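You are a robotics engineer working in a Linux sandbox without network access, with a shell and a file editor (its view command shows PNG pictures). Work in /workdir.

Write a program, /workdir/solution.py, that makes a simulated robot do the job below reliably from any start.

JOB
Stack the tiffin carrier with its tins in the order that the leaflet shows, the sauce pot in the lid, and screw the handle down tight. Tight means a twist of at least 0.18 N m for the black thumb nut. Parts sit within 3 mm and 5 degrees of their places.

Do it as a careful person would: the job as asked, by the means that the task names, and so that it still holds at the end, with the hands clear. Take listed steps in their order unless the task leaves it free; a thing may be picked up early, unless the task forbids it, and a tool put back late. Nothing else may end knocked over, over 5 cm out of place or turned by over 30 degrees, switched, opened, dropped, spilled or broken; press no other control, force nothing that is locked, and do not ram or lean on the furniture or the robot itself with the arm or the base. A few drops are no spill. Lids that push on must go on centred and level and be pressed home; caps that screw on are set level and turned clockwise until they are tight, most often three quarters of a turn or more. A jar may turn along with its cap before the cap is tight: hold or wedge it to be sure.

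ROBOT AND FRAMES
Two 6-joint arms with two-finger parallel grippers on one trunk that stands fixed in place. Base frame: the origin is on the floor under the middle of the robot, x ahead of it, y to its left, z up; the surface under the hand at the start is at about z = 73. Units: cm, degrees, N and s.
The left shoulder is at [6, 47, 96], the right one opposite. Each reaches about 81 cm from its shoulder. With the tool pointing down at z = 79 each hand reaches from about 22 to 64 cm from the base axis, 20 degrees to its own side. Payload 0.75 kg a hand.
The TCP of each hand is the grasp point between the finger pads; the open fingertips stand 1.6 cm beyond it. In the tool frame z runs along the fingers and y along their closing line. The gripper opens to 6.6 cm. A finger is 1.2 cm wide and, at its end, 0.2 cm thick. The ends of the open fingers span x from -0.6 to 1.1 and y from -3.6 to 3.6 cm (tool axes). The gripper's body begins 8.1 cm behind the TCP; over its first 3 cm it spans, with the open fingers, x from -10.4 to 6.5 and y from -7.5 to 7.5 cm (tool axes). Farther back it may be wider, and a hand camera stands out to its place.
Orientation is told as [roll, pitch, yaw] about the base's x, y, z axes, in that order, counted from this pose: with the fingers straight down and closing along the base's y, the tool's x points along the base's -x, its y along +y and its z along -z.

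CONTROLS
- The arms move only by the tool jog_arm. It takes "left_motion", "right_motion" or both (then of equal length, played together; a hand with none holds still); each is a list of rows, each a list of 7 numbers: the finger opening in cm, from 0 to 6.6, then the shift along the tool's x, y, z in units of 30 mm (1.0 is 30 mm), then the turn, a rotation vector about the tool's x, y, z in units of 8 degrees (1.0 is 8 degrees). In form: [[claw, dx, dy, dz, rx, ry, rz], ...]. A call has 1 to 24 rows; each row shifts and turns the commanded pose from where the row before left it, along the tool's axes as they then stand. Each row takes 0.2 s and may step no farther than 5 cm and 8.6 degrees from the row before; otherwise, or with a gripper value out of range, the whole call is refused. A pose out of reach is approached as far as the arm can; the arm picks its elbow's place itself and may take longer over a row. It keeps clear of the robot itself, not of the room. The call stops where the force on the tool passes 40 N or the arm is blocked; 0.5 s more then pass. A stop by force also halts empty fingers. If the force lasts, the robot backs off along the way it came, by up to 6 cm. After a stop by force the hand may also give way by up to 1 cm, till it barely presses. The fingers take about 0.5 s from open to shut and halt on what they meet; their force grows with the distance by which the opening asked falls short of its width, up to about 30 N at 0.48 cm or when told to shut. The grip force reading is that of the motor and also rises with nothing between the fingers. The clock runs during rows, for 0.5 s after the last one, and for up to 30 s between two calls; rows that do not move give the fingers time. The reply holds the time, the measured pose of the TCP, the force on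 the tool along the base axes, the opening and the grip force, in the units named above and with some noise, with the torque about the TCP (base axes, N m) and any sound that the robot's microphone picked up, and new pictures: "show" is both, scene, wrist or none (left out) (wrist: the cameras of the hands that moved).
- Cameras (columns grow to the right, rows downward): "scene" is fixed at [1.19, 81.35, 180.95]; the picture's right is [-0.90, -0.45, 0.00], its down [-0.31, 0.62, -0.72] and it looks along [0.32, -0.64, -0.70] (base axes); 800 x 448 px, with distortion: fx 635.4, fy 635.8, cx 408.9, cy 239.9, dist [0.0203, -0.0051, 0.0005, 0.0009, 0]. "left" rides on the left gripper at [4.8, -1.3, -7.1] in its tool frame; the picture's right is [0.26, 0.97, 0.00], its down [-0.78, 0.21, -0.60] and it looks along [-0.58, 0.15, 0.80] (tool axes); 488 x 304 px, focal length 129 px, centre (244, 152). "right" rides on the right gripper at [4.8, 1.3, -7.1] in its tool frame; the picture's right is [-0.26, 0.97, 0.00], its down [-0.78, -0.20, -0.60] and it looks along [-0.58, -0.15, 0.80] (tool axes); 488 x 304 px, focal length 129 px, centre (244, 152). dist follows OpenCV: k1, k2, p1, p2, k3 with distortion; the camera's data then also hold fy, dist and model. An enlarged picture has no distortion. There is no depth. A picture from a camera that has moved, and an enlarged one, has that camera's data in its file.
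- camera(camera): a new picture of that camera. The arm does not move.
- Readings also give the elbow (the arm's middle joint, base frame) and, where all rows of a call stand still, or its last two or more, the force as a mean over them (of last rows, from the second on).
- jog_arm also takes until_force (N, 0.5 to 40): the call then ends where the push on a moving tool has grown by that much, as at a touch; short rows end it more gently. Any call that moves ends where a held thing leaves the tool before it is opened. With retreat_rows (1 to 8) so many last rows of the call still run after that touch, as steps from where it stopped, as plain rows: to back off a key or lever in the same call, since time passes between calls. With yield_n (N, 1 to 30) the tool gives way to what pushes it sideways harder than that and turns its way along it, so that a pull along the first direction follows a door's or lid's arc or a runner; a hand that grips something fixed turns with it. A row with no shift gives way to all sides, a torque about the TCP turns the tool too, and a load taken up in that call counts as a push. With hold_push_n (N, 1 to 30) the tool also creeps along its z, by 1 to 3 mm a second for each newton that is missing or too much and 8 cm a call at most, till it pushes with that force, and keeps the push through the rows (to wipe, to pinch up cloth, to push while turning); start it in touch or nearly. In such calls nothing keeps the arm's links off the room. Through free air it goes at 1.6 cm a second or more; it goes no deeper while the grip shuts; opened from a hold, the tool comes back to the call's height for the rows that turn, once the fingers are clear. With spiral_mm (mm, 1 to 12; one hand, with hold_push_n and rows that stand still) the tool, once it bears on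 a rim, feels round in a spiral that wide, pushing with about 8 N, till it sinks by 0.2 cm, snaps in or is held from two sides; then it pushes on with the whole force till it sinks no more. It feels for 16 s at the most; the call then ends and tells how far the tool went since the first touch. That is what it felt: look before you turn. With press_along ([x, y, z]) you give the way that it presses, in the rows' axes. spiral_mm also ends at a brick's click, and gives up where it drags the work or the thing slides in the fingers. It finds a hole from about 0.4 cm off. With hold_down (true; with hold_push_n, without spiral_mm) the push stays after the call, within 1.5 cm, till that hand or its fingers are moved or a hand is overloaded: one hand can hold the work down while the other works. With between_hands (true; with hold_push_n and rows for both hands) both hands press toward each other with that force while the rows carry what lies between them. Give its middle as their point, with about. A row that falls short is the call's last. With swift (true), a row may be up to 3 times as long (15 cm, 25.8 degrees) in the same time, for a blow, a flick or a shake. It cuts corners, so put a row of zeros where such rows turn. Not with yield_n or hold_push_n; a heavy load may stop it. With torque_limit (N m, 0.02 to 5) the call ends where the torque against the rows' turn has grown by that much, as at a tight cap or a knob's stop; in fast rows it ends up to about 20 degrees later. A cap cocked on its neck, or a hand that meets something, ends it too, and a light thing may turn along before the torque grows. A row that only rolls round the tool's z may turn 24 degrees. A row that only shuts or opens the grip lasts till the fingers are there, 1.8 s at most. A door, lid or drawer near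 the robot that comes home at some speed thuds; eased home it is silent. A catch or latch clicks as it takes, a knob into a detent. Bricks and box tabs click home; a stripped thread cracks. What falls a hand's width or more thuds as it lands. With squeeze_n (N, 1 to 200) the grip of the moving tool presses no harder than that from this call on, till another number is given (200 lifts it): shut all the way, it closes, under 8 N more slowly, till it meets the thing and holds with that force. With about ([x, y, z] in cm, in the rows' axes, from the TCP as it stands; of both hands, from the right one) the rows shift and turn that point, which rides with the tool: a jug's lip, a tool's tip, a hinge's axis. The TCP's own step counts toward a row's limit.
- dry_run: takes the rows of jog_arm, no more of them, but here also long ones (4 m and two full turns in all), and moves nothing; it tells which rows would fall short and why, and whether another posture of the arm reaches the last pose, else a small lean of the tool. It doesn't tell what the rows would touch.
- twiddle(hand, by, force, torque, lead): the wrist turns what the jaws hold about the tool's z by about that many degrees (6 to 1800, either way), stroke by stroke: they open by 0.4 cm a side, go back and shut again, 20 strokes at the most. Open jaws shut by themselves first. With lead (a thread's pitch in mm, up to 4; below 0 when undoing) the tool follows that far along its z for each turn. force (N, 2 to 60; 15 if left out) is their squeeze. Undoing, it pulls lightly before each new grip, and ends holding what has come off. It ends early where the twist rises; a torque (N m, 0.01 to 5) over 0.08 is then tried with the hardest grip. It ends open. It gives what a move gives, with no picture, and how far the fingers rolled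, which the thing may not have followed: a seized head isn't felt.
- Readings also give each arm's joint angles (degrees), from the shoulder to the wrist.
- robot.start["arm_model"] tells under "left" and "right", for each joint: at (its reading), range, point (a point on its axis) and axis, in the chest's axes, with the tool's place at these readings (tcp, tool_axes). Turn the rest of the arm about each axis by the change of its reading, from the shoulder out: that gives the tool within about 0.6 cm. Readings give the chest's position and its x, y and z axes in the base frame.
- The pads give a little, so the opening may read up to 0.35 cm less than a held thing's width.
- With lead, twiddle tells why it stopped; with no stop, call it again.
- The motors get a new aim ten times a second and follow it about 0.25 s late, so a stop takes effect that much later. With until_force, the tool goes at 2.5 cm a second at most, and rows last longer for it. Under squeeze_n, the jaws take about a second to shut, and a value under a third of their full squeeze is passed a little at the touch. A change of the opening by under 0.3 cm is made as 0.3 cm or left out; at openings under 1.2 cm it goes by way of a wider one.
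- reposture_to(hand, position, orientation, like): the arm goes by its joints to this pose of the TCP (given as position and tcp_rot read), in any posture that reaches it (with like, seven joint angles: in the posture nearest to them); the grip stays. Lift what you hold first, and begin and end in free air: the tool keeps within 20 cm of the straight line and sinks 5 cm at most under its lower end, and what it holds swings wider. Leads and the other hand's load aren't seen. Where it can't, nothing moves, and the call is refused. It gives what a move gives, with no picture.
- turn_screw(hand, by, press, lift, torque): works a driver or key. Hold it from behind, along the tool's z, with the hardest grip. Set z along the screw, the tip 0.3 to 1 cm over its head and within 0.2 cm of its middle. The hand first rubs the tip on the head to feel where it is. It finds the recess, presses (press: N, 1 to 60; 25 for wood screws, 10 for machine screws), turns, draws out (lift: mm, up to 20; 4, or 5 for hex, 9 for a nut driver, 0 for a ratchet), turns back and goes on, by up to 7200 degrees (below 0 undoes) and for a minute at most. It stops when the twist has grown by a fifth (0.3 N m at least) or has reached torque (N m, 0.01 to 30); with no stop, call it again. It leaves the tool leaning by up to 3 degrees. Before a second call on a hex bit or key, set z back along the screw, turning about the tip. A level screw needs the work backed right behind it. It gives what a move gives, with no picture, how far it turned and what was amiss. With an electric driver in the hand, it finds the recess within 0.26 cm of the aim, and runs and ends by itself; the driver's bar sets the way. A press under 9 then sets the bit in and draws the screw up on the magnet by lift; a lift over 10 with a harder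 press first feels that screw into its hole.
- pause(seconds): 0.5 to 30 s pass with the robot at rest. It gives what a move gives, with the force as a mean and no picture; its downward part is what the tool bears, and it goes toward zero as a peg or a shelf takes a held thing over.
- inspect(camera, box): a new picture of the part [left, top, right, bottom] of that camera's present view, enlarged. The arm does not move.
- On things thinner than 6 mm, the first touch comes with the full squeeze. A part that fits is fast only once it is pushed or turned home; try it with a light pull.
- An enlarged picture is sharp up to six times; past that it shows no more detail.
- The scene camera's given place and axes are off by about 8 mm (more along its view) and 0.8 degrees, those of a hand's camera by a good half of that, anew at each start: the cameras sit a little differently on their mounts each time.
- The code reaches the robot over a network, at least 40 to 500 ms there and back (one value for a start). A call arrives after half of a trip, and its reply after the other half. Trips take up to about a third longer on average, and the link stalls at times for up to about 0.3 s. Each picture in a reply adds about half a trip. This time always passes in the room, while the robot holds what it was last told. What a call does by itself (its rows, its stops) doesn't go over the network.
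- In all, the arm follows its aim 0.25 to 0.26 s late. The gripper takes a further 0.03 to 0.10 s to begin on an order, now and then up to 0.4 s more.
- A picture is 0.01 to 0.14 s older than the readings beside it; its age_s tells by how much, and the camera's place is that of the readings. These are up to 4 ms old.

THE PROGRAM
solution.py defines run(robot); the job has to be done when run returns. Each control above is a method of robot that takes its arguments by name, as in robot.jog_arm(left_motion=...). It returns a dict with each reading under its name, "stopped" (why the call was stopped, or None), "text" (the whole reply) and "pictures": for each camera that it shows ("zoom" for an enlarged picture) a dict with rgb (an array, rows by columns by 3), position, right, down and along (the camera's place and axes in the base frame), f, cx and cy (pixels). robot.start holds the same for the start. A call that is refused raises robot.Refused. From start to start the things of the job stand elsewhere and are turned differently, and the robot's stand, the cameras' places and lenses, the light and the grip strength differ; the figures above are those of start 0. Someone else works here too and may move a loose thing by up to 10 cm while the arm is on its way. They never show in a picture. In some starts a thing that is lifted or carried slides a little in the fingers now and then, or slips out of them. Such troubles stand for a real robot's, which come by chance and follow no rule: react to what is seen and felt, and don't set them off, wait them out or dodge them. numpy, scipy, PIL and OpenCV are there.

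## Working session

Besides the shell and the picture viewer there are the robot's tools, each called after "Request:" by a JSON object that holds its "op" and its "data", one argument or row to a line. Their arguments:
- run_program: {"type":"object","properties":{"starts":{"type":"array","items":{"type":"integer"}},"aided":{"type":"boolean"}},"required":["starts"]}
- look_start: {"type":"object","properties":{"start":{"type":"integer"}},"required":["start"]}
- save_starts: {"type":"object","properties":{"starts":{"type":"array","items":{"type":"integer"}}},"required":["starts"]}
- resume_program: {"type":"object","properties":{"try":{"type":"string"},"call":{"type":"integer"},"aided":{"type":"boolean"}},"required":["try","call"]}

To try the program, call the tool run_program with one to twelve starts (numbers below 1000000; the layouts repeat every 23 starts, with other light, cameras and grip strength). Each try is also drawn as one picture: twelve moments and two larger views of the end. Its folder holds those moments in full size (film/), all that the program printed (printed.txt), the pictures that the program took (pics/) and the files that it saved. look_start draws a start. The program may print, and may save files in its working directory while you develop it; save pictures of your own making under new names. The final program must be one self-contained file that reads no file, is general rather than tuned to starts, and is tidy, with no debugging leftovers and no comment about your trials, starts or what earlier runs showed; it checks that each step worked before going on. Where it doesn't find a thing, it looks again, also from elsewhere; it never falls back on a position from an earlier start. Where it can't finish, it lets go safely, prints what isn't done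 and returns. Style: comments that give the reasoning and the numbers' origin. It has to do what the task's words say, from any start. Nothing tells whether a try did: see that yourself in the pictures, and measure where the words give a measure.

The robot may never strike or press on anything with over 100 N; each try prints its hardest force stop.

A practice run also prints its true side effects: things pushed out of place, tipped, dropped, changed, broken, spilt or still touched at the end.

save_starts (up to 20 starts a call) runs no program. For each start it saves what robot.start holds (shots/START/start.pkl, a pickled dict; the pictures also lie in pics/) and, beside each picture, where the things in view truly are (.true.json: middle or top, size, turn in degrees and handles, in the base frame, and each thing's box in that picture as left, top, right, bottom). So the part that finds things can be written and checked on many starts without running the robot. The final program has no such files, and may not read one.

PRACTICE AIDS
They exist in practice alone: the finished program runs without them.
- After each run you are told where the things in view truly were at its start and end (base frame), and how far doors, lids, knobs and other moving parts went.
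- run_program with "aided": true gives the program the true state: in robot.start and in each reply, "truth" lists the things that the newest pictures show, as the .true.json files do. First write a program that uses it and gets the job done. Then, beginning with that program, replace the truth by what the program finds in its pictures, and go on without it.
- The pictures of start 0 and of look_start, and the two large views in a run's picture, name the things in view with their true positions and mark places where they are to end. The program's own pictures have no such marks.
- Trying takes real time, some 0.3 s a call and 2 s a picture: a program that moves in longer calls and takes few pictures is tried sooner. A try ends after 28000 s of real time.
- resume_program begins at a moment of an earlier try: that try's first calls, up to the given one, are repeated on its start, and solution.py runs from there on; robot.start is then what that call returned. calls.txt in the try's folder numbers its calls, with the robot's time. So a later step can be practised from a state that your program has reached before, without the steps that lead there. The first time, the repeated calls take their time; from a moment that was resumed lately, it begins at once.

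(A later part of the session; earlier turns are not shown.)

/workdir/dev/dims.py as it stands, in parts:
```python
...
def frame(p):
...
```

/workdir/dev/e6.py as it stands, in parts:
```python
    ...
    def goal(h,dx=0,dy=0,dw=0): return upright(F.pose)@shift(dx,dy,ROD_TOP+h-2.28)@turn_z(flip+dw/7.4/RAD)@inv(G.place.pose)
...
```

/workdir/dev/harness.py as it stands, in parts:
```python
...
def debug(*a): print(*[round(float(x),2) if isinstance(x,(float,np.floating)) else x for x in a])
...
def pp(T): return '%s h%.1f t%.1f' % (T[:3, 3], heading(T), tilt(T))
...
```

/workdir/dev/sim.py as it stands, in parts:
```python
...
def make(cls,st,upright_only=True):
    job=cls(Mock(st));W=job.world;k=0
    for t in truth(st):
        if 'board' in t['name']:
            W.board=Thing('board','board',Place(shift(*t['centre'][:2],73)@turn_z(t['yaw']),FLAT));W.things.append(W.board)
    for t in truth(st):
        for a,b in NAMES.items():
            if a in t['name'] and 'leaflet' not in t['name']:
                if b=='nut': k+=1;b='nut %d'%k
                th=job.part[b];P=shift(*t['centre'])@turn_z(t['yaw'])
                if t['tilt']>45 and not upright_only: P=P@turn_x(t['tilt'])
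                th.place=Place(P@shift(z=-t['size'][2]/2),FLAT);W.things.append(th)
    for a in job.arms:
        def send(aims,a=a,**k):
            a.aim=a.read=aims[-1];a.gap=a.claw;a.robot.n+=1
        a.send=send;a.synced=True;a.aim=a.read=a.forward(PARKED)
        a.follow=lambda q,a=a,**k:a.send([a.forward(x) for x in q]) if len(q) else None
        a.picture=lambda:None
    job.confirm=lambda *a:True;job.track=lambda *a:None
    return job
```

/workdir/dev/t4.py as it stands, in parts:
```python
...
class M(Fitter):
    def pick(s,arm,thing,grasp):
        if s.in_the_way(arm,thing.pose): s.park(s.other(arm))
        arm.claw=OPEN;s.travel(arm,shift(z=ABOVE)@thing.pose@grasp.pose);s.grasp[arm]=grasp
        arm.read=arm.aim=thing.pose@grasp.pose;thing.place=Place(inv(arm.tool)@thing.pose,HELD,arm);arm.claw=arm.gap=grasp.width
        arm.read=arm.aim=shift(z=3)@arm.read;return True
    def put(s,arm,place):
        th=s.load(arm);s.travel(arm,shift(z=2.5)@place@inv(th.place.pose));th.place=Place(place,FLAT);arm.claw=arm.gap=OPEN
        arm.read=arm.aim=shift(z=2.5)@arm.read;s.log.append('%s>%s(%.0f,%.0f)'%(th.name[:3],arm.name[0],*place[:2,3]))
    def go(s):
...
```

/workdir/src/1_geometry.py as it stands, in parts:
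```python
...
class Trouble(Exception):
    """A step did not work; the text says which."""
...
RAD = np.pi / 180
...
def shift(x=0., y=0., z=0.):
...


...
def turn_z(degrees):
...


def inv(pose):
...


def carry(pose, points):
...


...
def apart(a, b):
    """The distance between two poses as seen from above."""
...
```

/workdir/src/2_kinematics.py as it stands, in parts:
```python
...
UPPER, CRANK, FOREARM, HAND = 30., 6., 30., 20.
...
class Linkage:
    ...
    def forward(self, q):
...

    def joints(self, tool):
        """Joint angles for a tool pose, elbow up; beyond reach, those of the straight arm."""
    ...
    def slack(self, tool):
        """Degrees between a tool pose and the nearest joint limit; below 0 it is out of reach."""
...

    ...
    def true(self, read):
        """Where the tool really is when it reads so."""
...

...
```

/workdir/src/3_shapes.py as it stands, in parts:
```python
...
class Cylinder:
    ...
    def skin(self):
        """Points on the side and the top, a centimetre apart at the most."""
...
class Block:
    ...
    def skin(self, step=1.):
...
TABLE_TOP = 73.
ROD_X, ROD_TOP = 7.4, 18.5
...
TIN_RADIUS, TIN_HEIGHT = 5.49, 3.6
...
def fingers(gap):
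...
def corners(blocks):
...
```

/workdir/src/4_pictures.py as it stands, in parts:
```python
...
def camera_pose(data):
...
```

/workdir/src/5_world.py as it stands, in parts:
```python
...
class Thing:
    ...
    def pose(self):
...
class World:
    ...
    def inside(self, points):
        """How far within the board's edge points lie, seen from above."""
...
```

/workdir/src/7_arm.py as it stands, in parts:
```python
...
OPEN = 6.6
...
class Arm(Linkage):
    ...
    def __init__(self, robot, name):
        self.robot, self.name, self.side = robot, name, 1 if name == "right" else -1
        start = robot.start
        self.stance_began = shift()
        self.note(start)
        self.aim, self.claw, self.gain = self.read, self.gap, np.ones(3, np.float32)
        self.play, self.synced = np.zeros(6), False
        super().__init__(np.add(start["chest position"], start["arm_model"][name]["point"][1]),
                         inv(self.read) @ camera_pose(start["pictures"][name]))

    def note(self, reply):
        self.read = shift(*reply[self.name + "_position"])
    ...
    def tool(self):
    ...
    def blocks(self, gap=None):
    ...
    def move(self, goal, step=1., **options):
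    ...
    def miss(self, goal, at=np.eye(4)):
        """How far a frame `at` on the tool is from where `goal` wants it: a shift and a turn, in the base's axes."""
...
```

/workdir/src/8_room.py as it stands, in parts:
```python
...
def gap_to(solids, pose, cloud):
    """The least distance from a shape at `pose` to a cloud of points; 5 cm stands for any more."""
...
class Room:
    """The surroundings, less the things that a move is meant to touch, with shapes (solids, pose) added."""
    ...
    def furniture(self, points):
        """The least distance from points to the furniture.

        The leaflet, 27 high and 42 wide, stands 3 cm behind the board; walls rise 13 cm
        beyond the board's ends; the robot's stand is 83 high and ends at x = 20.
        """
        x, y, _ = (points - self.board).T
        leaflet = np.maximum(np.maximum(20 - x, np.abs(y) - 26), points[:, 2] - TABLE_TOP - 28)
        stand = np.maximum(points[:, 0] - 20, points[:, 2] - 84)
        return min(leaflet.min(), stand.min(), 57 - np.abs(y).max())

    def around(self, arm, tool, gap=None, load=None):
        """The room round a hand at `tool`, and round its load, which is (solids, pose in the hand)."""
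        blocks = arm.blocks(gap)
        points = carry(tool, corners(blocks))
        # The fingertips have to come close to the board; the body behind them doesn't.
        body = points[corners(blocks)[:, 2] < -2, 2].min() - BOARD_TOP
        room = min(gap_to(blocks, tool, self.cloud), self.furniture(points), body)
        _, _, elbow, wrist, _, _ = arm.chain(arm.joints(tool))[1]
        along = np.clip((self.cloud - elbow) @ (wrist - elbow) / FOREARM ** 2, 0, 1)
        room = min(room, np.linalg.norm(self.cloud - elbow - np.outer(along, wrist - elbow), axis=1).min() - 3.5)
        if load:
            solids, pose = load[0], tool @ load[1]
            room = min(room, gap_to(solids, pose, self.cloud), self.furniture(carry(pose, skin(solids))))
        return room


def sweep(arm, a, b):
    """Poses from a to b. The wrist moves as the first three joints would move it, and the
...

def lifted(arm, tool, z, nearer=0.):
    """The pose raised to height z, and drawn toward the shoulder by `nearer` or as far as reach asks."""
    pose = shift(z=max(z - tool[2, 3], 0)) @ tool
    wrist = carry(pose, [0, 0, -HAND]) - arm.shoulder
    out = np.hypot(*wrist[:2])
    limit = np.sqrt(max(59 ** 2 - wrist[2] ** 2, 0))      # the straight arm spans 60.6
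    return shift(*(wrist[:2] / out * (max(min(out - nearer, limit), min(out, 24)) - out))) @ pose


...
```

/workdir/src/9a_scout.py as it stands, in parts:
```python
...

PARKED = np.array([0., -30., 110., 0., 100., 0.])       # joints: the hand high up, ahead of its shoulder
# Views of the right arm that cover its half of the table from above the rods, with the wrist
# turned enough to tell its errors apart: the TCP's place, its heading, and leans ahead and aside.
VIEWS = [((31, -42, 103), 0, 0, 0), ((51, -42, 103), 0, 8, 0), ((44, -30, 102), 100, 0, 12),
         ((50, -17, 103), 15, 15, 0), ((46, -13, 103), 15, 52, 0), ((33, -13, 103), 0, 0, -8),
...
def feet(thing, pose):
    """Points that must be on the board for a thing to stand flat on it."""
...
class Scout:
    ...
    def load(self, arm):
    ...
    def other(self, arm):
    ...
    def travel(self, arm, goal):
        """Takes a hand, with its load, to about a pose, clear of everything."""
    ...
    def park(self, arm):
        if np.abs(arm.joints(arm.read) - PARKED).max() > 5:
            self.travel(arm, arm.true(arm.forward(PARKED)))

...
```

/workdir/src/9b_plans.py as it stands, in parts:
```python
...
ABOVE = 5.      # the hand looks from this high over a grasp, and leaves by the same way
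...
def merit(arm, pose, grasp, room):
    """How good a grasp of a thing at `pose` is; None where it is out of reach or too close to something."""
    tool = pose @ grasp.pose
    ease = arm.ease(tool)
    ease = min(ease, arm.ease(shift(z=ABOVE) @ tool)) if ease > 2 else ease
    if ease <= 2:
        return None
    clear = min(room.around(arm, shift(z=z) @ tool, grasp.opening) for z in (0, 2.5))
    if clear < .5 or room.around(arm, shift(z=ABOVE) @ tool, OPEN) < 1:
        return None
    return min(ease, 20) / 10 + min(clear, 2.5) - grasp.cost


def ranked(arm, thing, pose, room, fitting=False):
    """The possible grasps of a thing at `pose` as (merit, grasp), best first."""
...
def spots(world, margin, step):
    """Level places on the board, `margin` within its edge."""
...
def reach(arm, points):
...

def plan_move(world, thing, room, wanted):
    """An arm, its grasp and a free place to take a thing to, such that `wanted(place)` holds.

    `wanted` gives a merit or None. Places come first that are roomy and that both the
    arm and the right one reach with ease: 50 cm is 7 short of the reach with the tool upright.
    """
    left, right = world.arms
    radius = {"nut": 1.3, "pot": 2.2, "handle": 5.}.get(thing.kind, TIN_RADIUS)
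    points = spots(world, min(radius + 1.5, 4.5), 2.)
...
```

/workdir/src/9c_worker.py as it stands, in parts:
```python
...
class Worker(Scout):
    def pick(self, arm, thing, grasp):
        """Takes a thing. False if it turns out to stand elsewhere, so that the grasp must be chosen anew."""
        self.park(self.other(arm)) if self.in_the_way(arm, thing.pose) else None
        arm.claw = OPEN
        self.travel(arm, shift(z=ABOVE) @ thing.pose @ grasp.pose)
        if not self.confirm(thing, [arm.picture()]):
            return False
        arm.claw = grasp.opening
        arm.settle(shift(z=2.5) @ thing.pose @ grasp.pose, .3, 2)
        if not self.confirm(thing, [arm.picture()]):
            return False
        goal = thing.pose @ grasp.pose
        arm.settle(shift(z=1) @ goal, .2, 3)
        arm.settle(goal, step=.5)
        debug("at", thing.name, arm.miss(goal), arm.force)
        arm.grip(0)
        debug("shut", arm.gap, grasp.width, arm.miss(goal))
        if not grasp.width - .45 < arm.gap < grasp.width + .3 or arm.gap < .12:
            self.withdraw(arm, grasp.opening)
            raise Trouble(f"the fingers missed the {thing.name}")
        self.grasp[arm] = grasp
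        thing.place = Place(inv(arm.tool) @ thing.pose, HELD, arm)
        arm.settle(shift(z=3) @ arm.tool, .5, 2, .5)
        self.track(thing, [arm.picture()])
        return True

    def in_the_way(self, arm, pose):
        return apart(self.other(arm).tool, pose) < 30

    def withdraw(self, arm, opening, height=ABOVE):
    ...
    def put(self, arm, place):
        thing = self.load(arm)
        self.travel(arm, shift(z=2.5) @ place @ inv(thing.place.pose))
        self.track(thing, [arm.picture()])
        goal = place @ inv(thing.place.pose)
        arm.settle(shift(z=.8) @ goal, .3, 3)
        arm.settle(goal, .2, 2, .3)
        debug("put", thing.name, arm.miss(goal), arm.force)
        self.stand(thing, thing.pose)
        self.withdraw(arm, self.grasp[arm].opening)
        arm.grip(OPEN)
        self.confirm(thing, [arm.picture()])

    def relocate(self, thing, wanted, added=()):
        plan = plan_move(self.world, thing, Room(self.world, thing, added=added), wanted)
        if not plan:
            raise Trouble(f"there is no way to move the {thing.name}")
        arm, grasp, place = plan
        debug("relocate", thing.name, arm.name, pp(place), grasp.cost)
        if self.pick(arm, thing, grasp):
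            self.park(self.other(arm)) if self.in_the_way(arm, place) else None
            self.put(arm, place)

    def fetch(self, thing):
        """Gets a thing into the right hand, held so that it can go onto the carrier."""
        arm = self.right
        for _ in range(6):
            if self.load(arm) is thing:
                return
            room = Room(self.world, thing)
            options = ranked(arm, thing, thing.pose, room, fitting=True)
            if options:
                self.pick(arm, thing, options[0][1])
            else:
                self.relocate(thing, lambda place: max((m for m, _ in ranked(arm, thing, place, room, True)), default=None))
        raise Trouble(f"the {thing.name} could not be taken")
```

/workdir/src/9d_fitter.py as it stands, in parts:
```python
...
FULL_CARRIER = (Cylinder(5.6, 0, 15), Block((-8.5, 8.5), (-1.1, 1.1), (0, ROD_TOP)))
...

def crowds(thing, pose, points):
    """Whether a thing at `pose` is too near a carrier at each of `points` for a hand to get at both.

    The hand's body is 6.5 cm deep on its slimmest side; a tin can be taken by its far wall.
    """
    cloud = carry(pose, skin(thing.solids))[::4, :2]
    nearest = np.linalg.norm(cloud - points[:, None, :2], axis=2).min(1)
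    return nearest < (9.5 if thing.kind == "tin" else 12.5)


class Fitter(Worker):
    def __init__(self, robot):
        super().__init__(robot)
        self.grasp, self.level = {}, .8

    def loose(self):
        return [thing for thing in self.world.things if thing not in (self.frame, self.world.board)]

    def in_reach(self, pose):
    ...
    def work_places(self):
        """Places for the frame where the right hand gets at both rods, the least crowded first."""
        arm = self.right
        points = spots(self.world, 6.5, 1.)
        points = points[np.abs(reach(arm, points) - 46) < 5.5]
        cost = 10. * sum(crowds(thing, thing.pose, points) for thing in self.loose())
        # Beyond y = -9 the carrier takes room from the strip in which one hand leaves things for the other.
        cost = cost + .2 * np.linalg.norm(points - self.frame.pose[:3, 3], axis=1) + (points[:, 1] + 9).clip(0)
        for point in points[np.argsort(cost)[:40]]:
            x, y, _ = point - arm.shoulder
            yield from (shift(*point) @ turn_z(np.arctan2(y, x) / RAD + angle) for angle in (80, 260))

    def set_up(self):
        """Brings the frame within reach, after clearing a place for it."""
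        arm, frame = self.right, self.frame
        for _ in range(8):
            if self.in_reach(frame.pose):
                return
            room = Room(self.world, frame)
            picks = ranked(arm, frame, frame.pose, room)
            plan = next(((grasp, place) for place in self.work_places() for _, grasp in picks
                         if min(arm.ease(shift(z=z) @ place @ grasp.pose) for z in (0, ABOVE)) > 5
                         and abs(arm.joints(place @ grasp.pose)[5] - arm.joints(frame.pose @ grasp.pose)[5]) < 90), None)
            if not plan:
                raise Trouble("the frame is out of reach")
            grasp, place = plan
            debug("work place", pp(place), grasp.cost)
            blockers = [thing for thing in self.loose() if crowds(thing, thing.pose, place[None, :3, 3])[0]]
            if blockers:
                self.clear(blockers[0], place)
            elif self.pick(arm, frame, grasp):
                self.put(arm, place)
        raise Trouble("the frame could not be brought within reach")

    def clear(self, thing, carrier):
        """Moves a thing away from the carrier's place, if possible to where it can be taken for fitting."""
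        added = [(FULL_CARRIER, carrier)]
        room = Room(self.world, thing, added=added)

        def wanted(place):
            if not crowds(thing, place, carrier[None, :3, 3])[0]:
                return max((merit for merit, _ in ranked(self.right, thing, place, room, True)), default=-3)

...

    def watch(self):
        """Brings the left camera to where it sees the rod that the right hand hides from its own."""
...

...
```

View /workdir/pics/a.png

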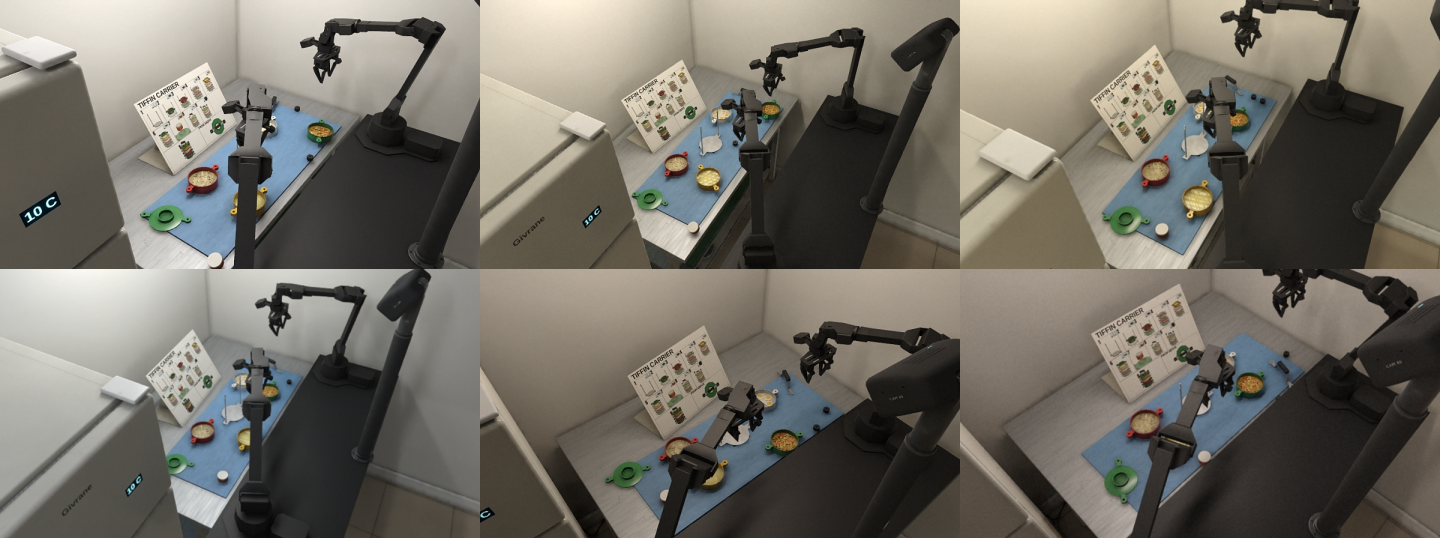

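```bash
cd /workdir && python - <<'E'
def sub(p,a,b,n=1):
    s=open(p).read();assert a in s,(p,a);open(p,'w').write(s.replace(a,b))
sub('src/8_room.py','''        The leaflet, 27 high and 42 wide, stands 3 cm behind the board; walls rise 13 cm
        beyond the board's ends; the robot's stand is 83 high and ends at x = 20.
''','''        The leaflet, 27 high and 42 wide, stands 3 cm behind the board; a wall rises 13 cm beyond
        its right end and a fridge 20 beyond its left; the robot's stand is 83 high and ends at x = 20.
''')
sub('src/8_room.py',"57 - np.abs(y).max())","57 + y.min(), 64 - y.max())")
sub('src/9a_scout.py',"PARKED = np.array([0., -30., 110., 0., 100., 0.])       # joints: the hand high up, ahead of its shoulder\n","")
sub('src/9a_scout.py',"((31, -42, 103), 0, 0, 0), ((51, -42, 103), 0, 8, 0)","((31, -39, 103), 0, 0, 0), ((51, -39, 103), 0, 8, 0)")
sub('src/9a_scout.py',"arm.forward(PARKED)","arm.parked")
sub('src/9a_scout.py','''        if np.abs(arm.joints(arm.read) - PARKED).max() > 5:
            self.travel(arm, arm.true(arm.parked))''','''        if np.linalg.norm(arm.miss(arm.parked)[:3]) > 5:
            self.travel(arm, arm.true(arm.parked))''')
sub('src/7_arm.py','''                         inv(self.read) @ camera_pose(start["pictures"][name]))
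''','''                         inv(self.read) @ camera_pose(start["pictures"][name]))
        self.parked = self.forward([30 * self.side, -30, 110, 0, 100, 0])       # high up, near its shoulder
''')
sub('dev/sim.py','a.forward(PARKED)','a.parked')
s=open('src/9b_plans.py').read()
s=s[:s.index('def plan_move')]+'''def plan_move(world, thing, wanted, added=()):
    """An arm, its grasp and a free place to take a thing to; None if there are none.

    `wanted(place, room)` gives a place's merit, or None. Shapes in `added` will come to stand in the room.
    """
    left, right = world.arms
    now, later = Room(world, thing), Room(world, thing, added=added)
    radius = {"nut": 1.3, "pot": 2.2, "handle": 5.}.get(thing.kind, TIN_RADIUS)
    points = spots(world, min(radius + 1.5, 4.), 2.)
    free = np.array([np.linalg.norm(later.cloud[:, :2] - point[:2], axis=1).min() for point in points]) - radius
    for arm in (right, left):
        picks, plans, good = ranked(arm, thing, thing.pose, now), [], 0
        # Roomy places come first that the right hand reaches with ease; a leaning tool reaches 8 cm farther.
        cost = np.abs(reach(right, points) - 43).clip(9) + reach(arm, points).clip(58) - 2 * free.clip(max=7)
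        cost += .1 * np.linalg.norm(points - thing.pose[:3, 3], axis=1)
        possible = (free > 1.2) & (reach(arm, points) < 66 + radius) & bool(picks)
        for point in points[possible][np.argsort(cost[possible])][:80]:
            before, worth = len(plans), None
            for angle in range(0, 360, 15 if radius > 3 else 45):
                place = shift(*point) @ turn_z(angle)
                if world.inside(feet(thing, place)).min() < 2.5 or gap_to(thing.solids, place, later.cloud) < 1.2:
                    continue
                worth = wanted(place, later) if radius > 3 or not angle else worth
                both = ((merit(arm, place, grasp, now), first, grasp) for first, grasp in picks)
                option = worth is not None and next((option for option in both if option[0] is not None), None)
                if option:
                    # A long turn of the wrist makes a thing swing in the fingers.
                    turn = abs(arm.joints(place @ option[2].pose)[5] - arm.joints(thing.pose @ option[2].pose)[5])
                    plans.append((worth + option[0] + option[1] - turn / 180, arm, option[2], place))
            good += len(plans) > before
            if good == 4:
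                break
        if plans:
            return max(plans, key=lambda plan: plan[0])[1:]
    return None


def best_merit(arm, thing, place, room, fitting):
    return max((worth for worth, _ in ranked(arm, thing, place, room, fitting)), default=None)


'''
open('src/9b_plans.py','w').write(s)
s=open('src/9c_worker.py').read()
s=s[:s.index('    def relocate')]+'''    def relocate(self, thing, wanted, added=()):
        """Moves a thing to a place that is `wanted`. False if there is no way to."""
        plan = plan_move(self.world, thing, wanted, added)
        if plan:
            arm, grasp, place = plan
            debug("relocate", thing.name, arm.name, pp(place), grasp.cost)
            if self.pick(arm, thing, grasp):
                self.put(arm, place)
        return bool(plan)

    def fetch(self, thing):
        """Gets a thing into the right hand, held so that it can go onto the carrier."""
        arm = self.right
        for _ in range(7):
            if self.load(arm) is thing:
                return
            room = Room(self.world, thing)
            options = ranked(arm, thing, thing.pose, room, fitting=True)
            if options:
                self.pick(arm, thing, options[0][1])
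            elif not self.relocate(thing, lambda place, room: best_merit(arm, thing, place, room, True)):
                # Second best is a place from which the right hand can move it on.
                if ranked(arm, thing, thing.pose, room) or not self.relocate(
                        thing, lambda place, room: best_merit(arm, thing, place, room, False)):
                    break
        raise Trouble(f"the {thing.name} could not be taken")


'''
s=s.replace('''        self.park(self.other(arm)) if self.in_the_way(arm, thing.pose) else None
''','''        self.make_way(arm, thing.pose)
''').replace('''    def in_the_way(self, arm, pose):
        return apart(self.other(arm).tool, pose) < 30
''','''    def make_way(self, arm, pose):
        """Parks the other hand if it is near where this one is to work."""
        if apart(self.other(arm).tool, pose) < 30:
            self.park(self.other(arm))
''').replace('''        thing = self.load(arm)
        self.travel(arm, shift(z=2.5)''','''        thing = self.load(arm)
        self.make_way(arm, place)
        self.travel(arm, shift(z=2.5)''')
open('src/9c_worker.py','w').write(s)
s=open('src/9d_fitter.py').read()
a=s.index('        added = [(FULL');b=s.index('    def watch')
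s=s[:a]+'''        def wanted(place, room):
            if not crowds(thing, place, carrier[None, :3, 3])[0]:
                return best_merit(self.right, thing, place, room, True) or -3

        if not self.relocate(thing, wanted, [(FULL_CARRIER, carrier)]):
            raise Trouble(f"the {thing.name} can't be moved out of the way")

'''+s[b:]
s=s.replace("(points[:, 1] + 9).clip(0)","np.abs(points[:, 1] + 16).clip(2) ** 2 / 8").replace("Beyond y = -9 the carrier takes room from the strip in which one hand leaves things for the other.","At y = -16 the left camera gets near enough, and the strip that both hands reach stays free.")
open('src/9d_fitter.py','w').write(s)
sub('dev/t4.py',"if s.in_the_way(arm,thing.pose): s.park(s.other(arm))","s.make_way(arm,thing.pose)")
sub('dev/t4.py',"th=s.load(arm);","th=s.load(arm);s.make_way(arm,place);")
E
cat > dev/all4.sh <<'E'
cd /workdir/dev; export OMP_NUM_THREADS=1; (python t4.py 0 1 2 3 4 5 6 7 8 9 10 11 > /tmp/a.txt 2>&1 &  python t4.py 12 13 14 15 16 17 18 19 20 21 22 >/tmp/b.txt 2>&1; wait); cat /tmp/a.txt /tmp/b.txt
E
bash dev/all4.sh
```

```text
0 the right hand finds no clear way gre>r(40,-51) fra>r(46,-15) red>l(50,5) 40 13s
1 the right hand finds no clear way nut>r(30,-5) fra>r(44,-14) red>l(40,2) 41 3s
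2 the right hand finds no clear way fra>r(40,-9) red>l(46,4) 41 10s
3 the right hand finds no clear way nut>r(48,-31) fra>r(46,-15) red>l(42,2) 40 3s
4 the right hand finds no clear way fra>r(44,-14) red>l(32,-6) 41 4s
5 the right hand finds no clear way fra>r(40,-9) red>l(46,6) red>r(36,-26) 41 9s
6 the left hand finds no clear way fra>r(43,-14) 42 2s
7 the right hand finds no clear way fra>r(43,-14) gre>r(34,-27) red>r(32,-29) 42 4s
8 ok fra>r(46,-15) red>l(34,-2) yel>l(34,-2) lid>l(32,-2) nut>r(30,-23) 26 12s
9 ok fra>r(45,-14) red>l(32,-16) lid>l(32,-0) pot>l(31,-0) 26 9s
10 the right hand finds no clear way gre>r(48,-36) fra>r(46,-15) red>l(42,2) 40 3s
11 the right hand finds no clear way fra>r(42,-14) 0 1s
12 the right hand finds no clear way gre>r(38,-36) fra>r(48,-18) red>l(36,-0) yel>l(36,2) lid>l(36,2) 41 7s
13 ok fra>r(47,-17) red>l(32,-12) lid>l(32,-0) pot>l(31,-2) 27 8s
14 the right hand finds no clear way whi>r(50,-34) fra>r(46,-15) red>l(34,-4) 40 4s
15 the right hand finds no clear way yel>r(56,-46) fra>r(40,-9) red>l(36,10) 41 3s
16 the left hand finds no clear way fra>r(44,-14) 41 2s
17 the left hand finds no clear way fra>r(42,-14) 43 3s
18 the right hand finds no clear way fra>r(45,-14) red>l(34,-2) 41 5s
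19 ok fra>r(46,-15) red>l(34,-5) whi>r(50,-35) yel>r(38,-31) lid>l(32,1) pot>l(31,-1) 26 11s
20 the right hand finds no clear way fra>r(40,-9) red>l(52,2) red>r(40,-28) yel>l(36,8) 41 11s
21 ok fra>r(47,-17) red>l(34,-4) yel>l(32,-4) lid>l(32,-0) pot>l(31,-2) 27 11s
22 the right hand finds no clear way fra>r(44,-14) red>l(32,-6) 41 2s
```

```bash
cd /workdir/dev && cat > t5.py <<'E'
import sys;sts=sys.argv[1:];sys.argv=sys.argv[:1]
exec(open('t4.py').read())
_route=off.route
def r2(arm,start,goal,room,load=None):
    r=_route(arm,start,goal,room,load)
    if r is None:
        print(' FAIL',arm.name,'load',bool(load),start[:3,3],arm.joints(start),'->',goal[:3,3],arm.joints(goal),[round(room.around(arm,e,load=load),1) for e in (start,goal)])
        for nearer,z in ((0,86),(0,101),(20,101)):
            stops = [start, lifted(arm, start, z, nearer), lifted(arm, goal, z, nearer), goal]
            for k,(a,b) in enumerate(zip(stops,stops[1:])):
                if np.allclose(a,b): continue
                ps=sweep(arm,a,b);c=[room.around(arm,p,load=load) for p in ps];s=[arm.slack(p) for p in ps];i=np.argmin(c)
                if min(c)<2.5 or min(s)<-4: print('   ',nearer,z,'leg',k,'clear',round(min(c),1),'%d/%d'%(i,len(ps)),ps[i][:3,3],'hand',round(room.around(arm,ps[i]),1),'furn',round(room.furniture(carry(ps[i],corners(arm.blocks()))),1),'slack',round(min(s)))
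    return r
off.route=r2
for st in map(int,sts):
    j=make(M,st);j.log=[];j.ease=[]
    try: j.go()
    except Trouble as e: print(st,e,j.log,pp(j.frame.pose))
E
python t5.py 1 4 6 11 12 14 16 17 18 22
```

```text
 FAIL right load False [ 23.11 -37.14 110.2 ] [ 30. -30. 110.  -0. 100.  -0.] -> [34.76 -0.81 82.55] [ 58.11  46.86  61.8    0.    71.35 -61.89] [5.0, 1.9]
    0 86 leg 1 clear 0.5 19/25 [36.24 -7.63 94.38] hand 0.5 furn 11.1 slack 21
    0 86 leg 2 clear 1.9 1/4 [34.77 -0.78 84.27] hand 1.9 furn 8.4 slack 19
    0 101 leg 2 clear 1.9 9/10 [34.76 -0.81 82.55] hand 1.9 furn 6.9 slack 15
    20 101 leg 2 clear 1.9 12/13 [34.76 -0.81 82.55] hand 1.9 furn 6.9 slack 19
1 the right hand finds no clear way ['nut>r(30,-5)', 'fra>r(44,-14)', 'red>l(40,2)'] [ 44.  -13.8  73.8] h-58.8 t0.0
 FAIL right load True [ 49.57 -30.45  80.55] [  20.78   34.18   90.12    0.     55.7  -114.22] -> [ 34.65 -34.84  80.05] [  22.96   13.4   128.95   -0.     37.65 -127.04] [2.2, 4.4]
    0 86 leg 0 clear 2.2 0/5 [ 49.62 -30.43  81.63] hand 3.3 furn 7.6 slack 33
    0 86 leg 1 clear 0.0 2/10 [ 45.47 -31.49  86.41] hand 4.2 furn 12.0 slack 36
    0 101 leg 0 clear 2.4 0/9 [ 50.03 -30.27  82.69] hand 2.9 furn 7.2 slack 31
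    20 101 leg 0 clear 0.1 4/13 [ 43.89 -32.6   90.78] hand 5.0 furn 13.3 slack 36
4 the right hand finds no clear way ['fra>r(44,-14)', 'red>l(32,-6)'] [ 44.  -13.8  73.8] h-58.9 t0.0
 FAIL left load True [43.2  11.19 80.55] [-43.92  42.81  73.67  -0.    63.51  34.08] -> [27.69 -7.07 80.05] [-68.14  59.44  42.17  -0.    78.39 126.86] [5.0, -1.0]
    0 86 leg 1 clear 0.0 8/17 [36.53  0.46 86.13] hand 2.0 furn 10.2 slack 10
    0 86 leg 2 clear -1.0 4/5 [27.69 -7.07 80.05] hand 4.1 furn 4.1 slack 7
    0 101 leg 2 clear -1.1 8/11 [27.59 -6.8  83.95] hand 4.1 furn 4.1 slack 7
    20 101 leg 2 clear -1.4 11/14 [27.1 -5.6 84.1] hand 3.6 furn 3.6 slack 7
6 the left hand finds no clear way ['fra>r(43,-14)'] [ 43.  -13.8  73.8] h-58.1 t0.0
 FAIL right load True [ 31.68 -24.2   80.55] [ 41.61  16.8  121.57  -0.    41.63 144.61] -> [ 37.38 -16.53  96.27] [ 44.17  16.98  85.85   0.    77.17 -78.52] [1.0, 1.7]
    0 86 leg 0 clear 1.0 4/5 [ 31.68 -24.2   86.  ] hand 5.0 furn 8.7 slack 23
    0 86 leg 1 clear 0.0 23/33 [ 36.29 -18.29  93.28] hand 5.0 furn 12.6 slack 30
    0 101 leg 0 clear 1.4 0/11 [ 32.05 -23.87  82.23] hand 5.0 furn 6.3 slack 23
    0 101 leg 2 clear 1.7 1/2 [ 37.38 -16.53  96.27] hand 5.0 furn 14.3 slack 39
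    20 101 leg 0 clear -0.2 2/10 [ 30.47 -25.27  87.36] hand 5.0 furn 7.5 slack 23
    20 101 leg 2 clear 1.7 9/10 [ 37.38 -16.53  96.27] hand 5.0 furn 14.3 slack 40
11 the right hand finds no clear way ['fra>r(42,-14)'] [ 42.  -13.8  73.8] h-57.3 t0.0
 FAIL right load True [36.5   1.7  79.05] [  57.92   57.61   47.76    0.     74.63 -107.08] -> [ 48.   -17.8   96.92] [34.8  32.53 59.66 -0.   87.81 10.  ] [2.6, 2.5]
    0 86 leg 0 clear 1.2 2/5 [36.56  1.8  83.21] hand 1.2 furn 7.6 slack 9
    0 86 leg 1 clear 0.0 2/21 [38.86 -0.7  87.69] hand 0.0 furn 12.1 slack 14
    0 101 leg 0 clear 0.9 6/11 [35.69  0.41 93.17] hand 0.9 furn 12.2 slack 10
    0 101 leg 1 clear 0.0 4/21 [ 38.28  -5.02 101.04] hand 0.1 furn 15.5 slack 13
    20 101 leg 0 clear 2.1 0/14 [36.11  1.07 81.19] hand 2.1 furn 5.6 slack 12
12 the right hand finds no clear way ['gre>r(38,-36)', 'fra>r(48,-18)', 'red>l(36,-0)', 'yel>l(36,2)', 'lid>l(36,2)'] [ 48.  -17.8  73.8] h-65.2 t0.0
 FAIL right load True [33.3  -9.66 80.55] [  53.84   33.63   91.16    0.     55.21 -126.16] -> [ 41.21 -17.21  96.27] [ 40.24  21.57  78.87   0.    79.57 -78.6 ] [2.4, 1.7]
    0 86 leg 0 clear 2.4 2/5 [33.35 -9.6  83.81] hand 2.4 furn 8.2 slack 33
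    0 86 leg 1 clear 0.0 2/9 [ 36.32 -11.75  89.37] hand 3.0 furn 12.7 slack 38
    0 101 leg 0 clear 1.8 1/9 [33.82 -8.95 84.89] hand 1.8 furn 9.3 slack 32
    0 101 leg 2 clear 1.7 1/2 [ 41.21 -17.21  96.27] hand 5.0 furn 15.4 slack 36
    20 101 leg 0 clear 2.2 1/13 [ 32.06 -11.35  84.95] hand 4.4 furn 9.1 slack 36
    20 101 leg 2 clear 1.7 9/10 [ 41.21 -17.21  96.27] hand 5.0 furn 15.4 slack 40
14 the right hand finds no clear way ['whi>r(50,-34)', 'fra>r(46,-15)', 'red>l(34,-4)'] [ 46.  -14.8  73.8] h-61.2 t0.0
 FAIL left load True [48.76 16.71 80.55] [-35.34  44.28  70.83  -0.    64.89  84.66] -> [27.57 -4.65 80.05] [-67.35  52.65  55.55  -0.    71.8   67.65] [5.0, 2.0]
    0 86 leg 1 clear 0.0 8/15 [37.73  2.47 86.03] hand 3.7 furn 10.1 slack 17
    0 86 leg 2 clear 2.0 4/5 [27.57 -4.65 80.05] hand 3.4 furn 3.8 slack 13
    0 101 leg 2 clear 2.0 10/11 [27.57 -4.65 80.05] hand 3.4 furn 3.8 slack 13
    20 101 leg 2 clear 2.0 11/13 [27.22 -3.83 82.27] hand 3.4 furn 3.4 slack 13
16 the left hand finds no clear way ['fra>r(44,-14)'] [ 44.  -13.8  73.8] h-58.9 t0.0
 FAIL left load True [44.57 12.85 80.55] [-41.52  42.59  74.1   -0.    63.31  93.48] -> [27.69 -0.07 80.05] [-65.25  43.65  73.12   0.    63.23 129.75] [4.5, -1.0]
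    0 86 leg 1 clear 0.5 8/9 [27.69 -0.07 86.  ] hand 5.0 furn 5.0 slack 27
    0 86 leg 2 clear -1.0 4/5 [27.69 -0.07 80.05] hand 3.4 furn 4.1 slack 22
    0 101 leg 2 clear -1.0 9/10 [27.69 -0.07 80.05] hand 3.4 furn 4.1 slack 22
    20 101 leg 2 clear -1.4 11/13 [27.29  0.8  82.29] hand 3.8 furn 3.8 slack 22
17 the left hand finds no clear way ['fra>r(42,-14)'] [ 42.  -13.8  73.8] h-57.3 t0.0
 FAIL right load True [ 48.49 -31.52  80.55] [  20.04   32.01   94.14    0.     53.85 -123.96] -> [ 37.92 -35.43  80.05] [  19.95   17.04  122.62   -0.     40.34 -145.05] [1.2, 4.2]
    0 86 leg 0 clear 1.2 0/5 [ 48.54 -31.5   81.63] hand 3.8 furn 9.3 slack 35
    0 86 leg 1 clear 1.7 0/8 [ 47.29 -31.96  86.11] hand 4.2 furn 10.7 slack 23
    0 101 leg 0 clear 1.2 0/11 [ 48.88 -31.37  82.29] hand 3.9 furn 8.9 slack 33
    20 101 leg 0 clear 1.2 0/13 [ 47.56 -31.86  82.8 ] hand 3.8 furn 10.3 slack 38
18 the right hand finds no clear way ['fra>r(45,-14)', 'red>l(34,-2)'] [ 45.  -13.8  73.8] h-59.6 t0.0
 FAIL right load True [30.31 -1.07 80.55] [62.12 43.41 72.54 -0.   64.05 47.12] -> [ 39.31 -16.4   96.27] [ 42.57  19.8   81.6   -0.    78.59 -78.57] [1.8, 1.7]
    0 86 leg 0 clear 0.7 4/5 [30.31 -1.07 86.  ] hand 0.7 furn 6.5 slack 23
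    0 86 leg 1 clear 0.0 2/16 [32.64 -3.61 88.11] hand 0.4 furn 8.6 slack 28
    0 101 leg 0 clear 0.0 2/10 [30.82 -0.1  86.51] hand 0.0 furn 7.0 slack 22
    0 101 leg 1 clear 0.9 1/16 [ 31.89  -2.75 101.11] hand 0.9 furn 15.5 slack 23
    0 101 leg 2 clear 1.7 1/2 [ 39.31 -16.4   96.27] hand 5.0 furn 15.7 slack 37
    20 101 leg 0 clear 1.4 1/13 [29.33 -2.91 84.87] hand 2.7 furn 5.5 slack 26
    20 101 leg 2 clear 1.7 9/10 [ 39.31 -16.4   96.27] hand 5.0 furn 15.7 slack 40
22 the right hand finds no clear way ['fra>r(44,-14)', 'red>l(32,-6)'] [ 44.  -13.8  73.8] h-58.9 t0.0
```

```bash
cd /workdir && python - <<'E'
def sub(p,a,b,n=1):
    s=open(p).read();assert a in s,(p,a);open(p,'w').write(s.replace(a,b))
s=open('src/8_room.py').read()
s=s[:s.index('def lifted')]+'''def lifted(arm, tool, z):
    """The pose raised to height z, and drawn toward the shoulder as far as reach asks."""
    pose = shift(z=max(z - tool[2, 3], 0)) @ tool
    wrist = carry(pose, [0, 0, -HAND]) - arm.shoulder
    out = np.hypot(*wrist[:2])
    limit = np.sqrt(max(59.6 ** 2 - wrist[2] ** 2, 0))      # the straight arm spans 60.6
    return shift(*(wrist[:2] / out * min(limit - out, 0))) @ pose


SIDESTEPS = [shift()] + [turn_z(a) @ shift(d) @ turn_z(-a) for d in (4, 9, 15) for a in range(0, 360, 45)]
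# 2.5 cm covers the sag and the lag of an arm on the move.
BERTH = 2.5


def route(arm, start, goal, room, load=None):
    """The lowest clear way between two readings, so that what slips falls least far; None if there is none."""
    def space(pose):
        return room.around(arm, arm.true(pose), load=load) if arm.slack(pose) > -4 else -9.

    def clear(poses, needed):
        return all(space(pose) >= needed for pose in poses[len(poses) // 2:] + poses[:len(poses) // 2])

    def exits(end, z):
        """Roomy poses at height z to which the tool can rise from an end, coming no nearer to things than it is."""
        tops = (lifted(arm, step @ end, z) for step in SIDESTEPS)
        needed = min(space(end) - .4, 1.5)
        return list(itertools.islice((top for top in tops if space(top) >= BERTH
                                      and clear(sweep(arm, end, top), needed)), 3))

    for z in TABLE_TOP + np.array([6, 10, 14, 19, 24, 28, 33]):
        for a, b in itertools.product(exits(start, z), exits(goal, z)):
            if clear(sweep(arm, a, b), BERTH - .3):
                # Each leg ends with a pause, or the lagging arm would cut the corner.
                return [pose for u, v in ((start, a), (a, b), (b, goal)) for pose in sweep(arm, u, v) + [v]]
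    return None


'''
open('src/8_room.py','w').write(s)
sub('src/9b_plans.py','''                if world.inside(feet(thing, place)).min() < 2.5 or gap_to(thing.solids, place, later.cloud) < 1.2:
                    continue''','''                if world.inside(feet(thing, place)).min() < 2.5 or later.round_thing(thing.solids, place) < 1.2:
                    continue''')
sub('src/8_room.py','''        if load:
            solids, pose = load[0], tool @ load[1]
            room = min(room, gap_to(solids, pose, self.cloud), self.furniture(carry(pose, skin(solids))))
        return room
''','''        return min(room, self.round_thing(load[0], tool @ load[1])) if load else room

    def round_thing(self, solids, pose):
        return min(gap_to(solids, pose, self.cloud), self.furniture(carry(pose, skin(solids))))
''')
sub('src/9b_plans.py','''    if clear < .5 or room.around(arm, shift(z=ABOVE) @ tool, OPEN) < 1:
        return None
    return min(ease, 20) / 10 + min(clear, 2.5) - grasp.cost''','''    above = room.around(arm, shift(z=ABOVE) @ tool, OPEN) if clear > .5 else 0
    if above < 1:
        return None
    return min(ease, 20) / 10 + min(clear, above, 2.5) - grasp.cost''')
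s=open('src/9d_fitter.py').read()
a=s.index('def crowds');b=s.index('class Fitter')
s=s[:a]+'''def crowds(thing, pose, carrier):
    """Whether a thing at `pose` is too near the carrier for a hand to get at it.

    The hand's body is 6.5 cm deep on its slimmest side; a tin can be taken by its far wall.
    """
    x, y, _ = carry(inv(carrier) @ pose, skin(thing.solids)).T
    gap = min(np.hypot(x, y).min() - 5.6, np.hypot((np.abs(x) - ROD_X).clip(0), y).min() - 1.1)
    return gap < (1.8 if thing.kind == "tin" else 6.5)


'''+s[b:]
a=s.index('        cost = 10.');b=s.index('    def set_up')
s=s[:a]+'''        places = [shift(*point) @ turn_z(np.arctan2(*(point - arm.shoulder)[1::-1]) / RAD + 80) for point in points]

        def cost(place):
            # At y = -16 the left camera gets near enough, and the strip that both hands reach stays free.
            return (10 * sum(crowds(thing, thing.pose, place) for thing in self.loose())
                    + .2 * apart(place, self.frame.pose) + max(abs(place[1, 3] + 16), 2) ** 2 / 4)

        return [place @ turn_z(angle) for place in sorted(places, key=cost)[:40] for angle in (0, 180)]

'''+s[b:]
s=s.replace("crowds(thing, thing.pose, place[None, :3, 3])[0]","crowds(thing, thing.pose, place)").replace("crowds(thing, place, carrier[None, :3, 3])[0]","crowds(thing, place, carrier)")
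open('src/9d_fitter.py','w').write(s)
E
bash dev/all4.sh
```

```text
0 ok fra>r(46,-15) red>l(50,5) red>r(36,-27) whi>r(56,-35) lid>l(36,3) pot>l(36,3) 26 25s
1 the right hand finds no clear way nut>r(30,-5) fra>r(44,-14) red>l(40,2) whi>r(38,-30) yel>l(34,8) lid>l(32,8) pot>l(31,6) 41 19s
2 the right hand finds no clear way fra>r(43,-12) red>l(32,-0) whi>r(56,-28) yel>l(32,6) lid>l(32,4) 41 13s
3 the right hand finds no clear way nut>r(50,-31) fra>r(46,-15) red>l(42,2) yel>l(42,4) lid>l(42,4) pot>l(41,4) 40 15s
4 ok fra>r(44,-14) red>l(32,-6) whi>r(38,-30) yel>r(38,-30) lid>l(32,2) pot>l(31,-2) 28 16s
5 ok fra>r(44,-13) red>l(32,-2) whi>r(54,-34) yel>l(34,6) lid>l(32,2) pot>l(31,-0) 27 16s
6 the left hand finds no clear way fra>r(42,-15) red>l(42,2) whi>r(52,-38) yel>r(28,2) 43 11s
7 the right hand finds no clear way fra>r(42,-15) gre>r(32,-29) red>r(32,-29) whi>r(50,-35) yel>r(50,-35) lid>l(30,3) 43 15s
8 ok fra>r(46,-15) red>l(34,-2) yel>l(34,-2) lid>l(32,-2) nut>r(30,-23) 26 20s
9 ok fra>r(44,-14) red>l(50,-0) lid>l(32,2) pot>l(31,-0) 28 15s
10 the right hand finds no clear way gre>r(48,-36) fra>r(46,-15) red>l(42,2) yel>l(42,4) lid>l(42,4) pot>l(41,4) 40 15s
11 the right hand finds no clear way fra>r(42,-15) red>l(46,1) whi>r(52,-35) yel>r(38,-33) lid>l(30,3) 43 15s
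12 the right hand finds no clear way fra>r(49,-19) red>l(36,-0) 40 3s
13 ok fra>r(47,-17) red>l(32,-12) lid>l(32,-0) pot>l(31,-2) 27 15s
14 the left hand finds no clear way fra>r(44,-14) red>l(32,-6) whi>r(50,-34) yel>r(34,-28) 41 13s
15 ok whi>r(54,-38) fra>r(46,-15) red>l(32,12) lid>l(34,2) pot>l(31,-2) 26 19s
16 ok fra>r(44,-14) red>l(32,-10) whi>r(44,-32) yel>r(56,-30) lid>l(32,2) pot>l(31,-0) 28 20s
17 the nut 1 could not be taken fra>r(42,-15) red>l(46,1) whi>r(46,-35) yel>r(42,-35) lid>l(32,-1) 34 14s
18 the right hand finds no clear way fra>r(43,-14) red>l(32,-4) 42 4s
19 ok fra>r(46,-15) red>l(34,-5) whi>r(50,-35) yel>r(38,-31) lid>l(32,1) pot>l(31,-1) 26 18s
20 the right hand finds no clear way fra>r(42,-11) red>l(50,2) red>r(42,-30) yel>l(36,6) lid>l(36,6) 41 15s
21 ok fra>r(46,-15) red>l(34,-2) yel>l(34,2) lid>l(32,-0) pot>l(31,-2) 26 16s
22 ok fra>r(44,-14) red>l(32,-6) whi>r(40,-32) yel>r(40,-32) lid>l(32,2) pot>l(31,-0) 28 18s
```

```bash
cd /workdir/dev && cat > t5.py <<'E'
import sys;sts=sys.argv[1:];sys.argv=sys.argv[:1]
exec(open('t4.py').read())
_route=off.route
def r2(arm,start,goal,room,load=None):
    r=_route(arm,start,goal,room,load)
    if r is None:
        print(' FAIL',arm.name,'load',bool(load),start[:3,3],arm.joints(start).round(),'->',goal[:3,3],arm.joints(goal).round(),[round(room.around(arm,e,load=load),1) for e in (start,goal)])
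        for e in (start,goal):
            print('    up',[(round(room.around(arm,lifted(arm,e,z),load=load),1),round(arm.slack(lifted(arm,e,z)))) for z in (83,87,92,97,101)])
    return r
off.route=r2
for st in map(int,sts):
    j=make(M,st);j.log=[];j.ease=[]
    try: j.go()
    except Trouble as e: print(st,e,j.log[-1:],pp(j.frame.pose))
E
export OMP_NUM_THREADS=1; python t5.py 1 2 3 6 7 > /tmp/a.txt & python t5.py 11 12 14 18 20; wait; cat /tmp/a.txt
```

```text
 FAIL right load True [30.5   2.7  79.05] [ 64.  52.  59.  -0.  69. 154.] -> [ 42.   -14.8   96.92] [42. 26. 71. -0. 83. 10.] [2.0, 2.5]
    up [(2.0, 14), (0.8, 14), (0.0, 14), (1.3, 10), (0.6, 7)]
    up [(2.5, 37), (2.5, 37), (2.5, 37), (2.6, 36), (5.0, 29)]
11 the right hand finds no clear way ['lid>l(30,3)'] [ 42.  -14.8  73.8] h-58.2 t0.0
 FAIL right load True [31.27 -1.49 80.55] [ 61.  44.  72.   0.  64. -44.] -> [ 44.   -20.73  96.27] [ 35.  22.  79.   0.  80. -79.] [3.9, 1.7]
    up [(5.0, 25), (5.0, 28), (5.0, 30), (3.8, 30), (2.4, 22)]
    up [(1.7, 40), (1.7, 40), (1.7, 40), (2.0, 39), (5.0, 32)]
12 the right hand finds no clear way ['red>l(36,-0)'] [ 49.  -18.8  73.8] h-66.8 t0.0
 FAIL left load False [45.76  3.57 98.56] [-34.  32.  72. -52.  59.  98.] -> [58.4  37.2  81.05] [-11.  46.  67.  -0.  67.   4.] [5.0, 4.1]
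    up [(5.0, 34), (5.0, 34), (5.0, 34), (5.0, 34), (5.0, 36)]
    up [(5.0, 22), (5.0, 25), (5.0, 27), (5.0, 24), (5.0, 14)]
14 the left hand finds no clear way ['yel>r(34,-28)'] [ 44.  -13.8  73.8] h-58.8 t0.0
 FAIL right load True [30.31  0.93 80.55] [63. 47. 66. -0. 67. 48.] -> [ 38.34 -16.46  96.27] [ 43.  18.  84.   0.  78. -79.] [1.7, 1.7]
    up [(0.6, 21), (0.0, 24), (0.0, 26), (0.1, 22), (0.0, 10)]
    up [(1.7, 42), (1.7, 42), (1.7, 42), (2.0, 41), (5.0, 34)]
18 the right hand finds no clear way ['red>l(32,-4)'] [ 43.  -13.8  73.8] h-58.1 t0.0
 FAIL right load True [36.37  5.47 79.14] [60. 55. 54.  0. 59. -0.] -> [ 41.79 -10.95  97.01] [46. 23. 77. -2. 69. 12.] [1.9, 2.5]
    up [(0.0, 14), (0.0, 16), (0.0, 16), (0.0, 7), (0.0, 7)]
    up [(2.5, 43), (2.5, 43), (2.5, 43), (2.5, 43), (5.0, 44)]
20 the right hand finds no clear way ['lid>l(36,6)'] [ 42.  -10.8  73.8] h-54.8 t0.0
 FAIL right load True [ 55.8 -46.2  81.9] [  1.  38.  80.   0.  62. -61.] -> [ 44.  -13.8  99.9] [ 41.  31.  57.   0.  92. 100.] [5.0, 2.5]
    up [(5.0, 29), (5.0, 32), (5.0, 35), (5.0, 34), (5.0, 27)]
    up [(2.5, 28), (2.5, 28), (2.5, 28), (2.5, 28), (3.6, 26)]
1 the right hand finds no clear way ['pot>l(31,6)'] [ 44.  -13.8  73.8] h-58.8 t0.0
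 FAIL right load True [31.5   3.7  79.05] [63. 55. 52. -0. 73. 18.] -> [ 43.   -11.8   96.92] [44. 32. 60.  0. 88. 10.] [2.5, 2.5]
    up [(0.5, 14), (0.0, 16), (0.0, 13), (0.0, 7), (0.0, 7)]
    up [(2.5, 32), (2.5, 32), (2.5, 32), (2.6, 32), (5.0, 24)]
2 the right hand finds no clear way ['lid>l(32,4)'] [ 43.  -11.8  73.8] h-56.4 t0.0
 FAIL right load True [41.07  3.77 80.04] [55. 57. 47.  1. 64. -5.] -> [ 45.99 -15.06  98.04] [ 35.  26.  68.  10.  78. -55.] [0.7, 5.0]
    up [(0.0, 11), (0.0, 13), (0.0, 7), (0.0, 7), (0.0, 7)]
    up [(5.0, 40), (5.0, 40), (5.0, 40), (5.0, 40), (5.0, 36)]
3 the right hand finds no clear way ['pot>l(41,4)'] [ 46.  -14.8  73.8] h-61.2 t0.0
 FAIL left load False [43.52  2.55 98.64] [-37.  29.  77. -53.  56.  97.] -> [50.4  32.7  81.05] [ -18.   34.   90.    0.   56. -131.] [5.0, 4.1]
    up [(5.0, 37), (5.0, 37), (5.0, 37), (5.0, 37), (5.0, 38)]
    up [(5.0, 34), (5.0, 37), (5.0, 37), (5.0, 37), (5.0, 31)]
6 the left hand finds no clear way ['yel>r(28,2)'] [ 42.  -14.8  73.8] h-58.2 t0.0
 FAIL right load True [30.5   2.7  79.05] [64. 52. 59. -0. 69. 19.] -> [ 42.   -14.8   96.92] [42. 26. 71.  0. 83. 10.] [3.1, 2.5]
    up [(0.5, 17), (0.0, 20), (0.0, 21), (0.0, 11), (0.2, 7)]
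    up [(2.5, 37), (2.5, 37), (2.5, 37), (2.6, 36), (5.0, 29)]
7 the right hand finds no clear way ['lid>l(30,3)'] [ 42.  -14.8  73.8] h-58.2 t0.0
```

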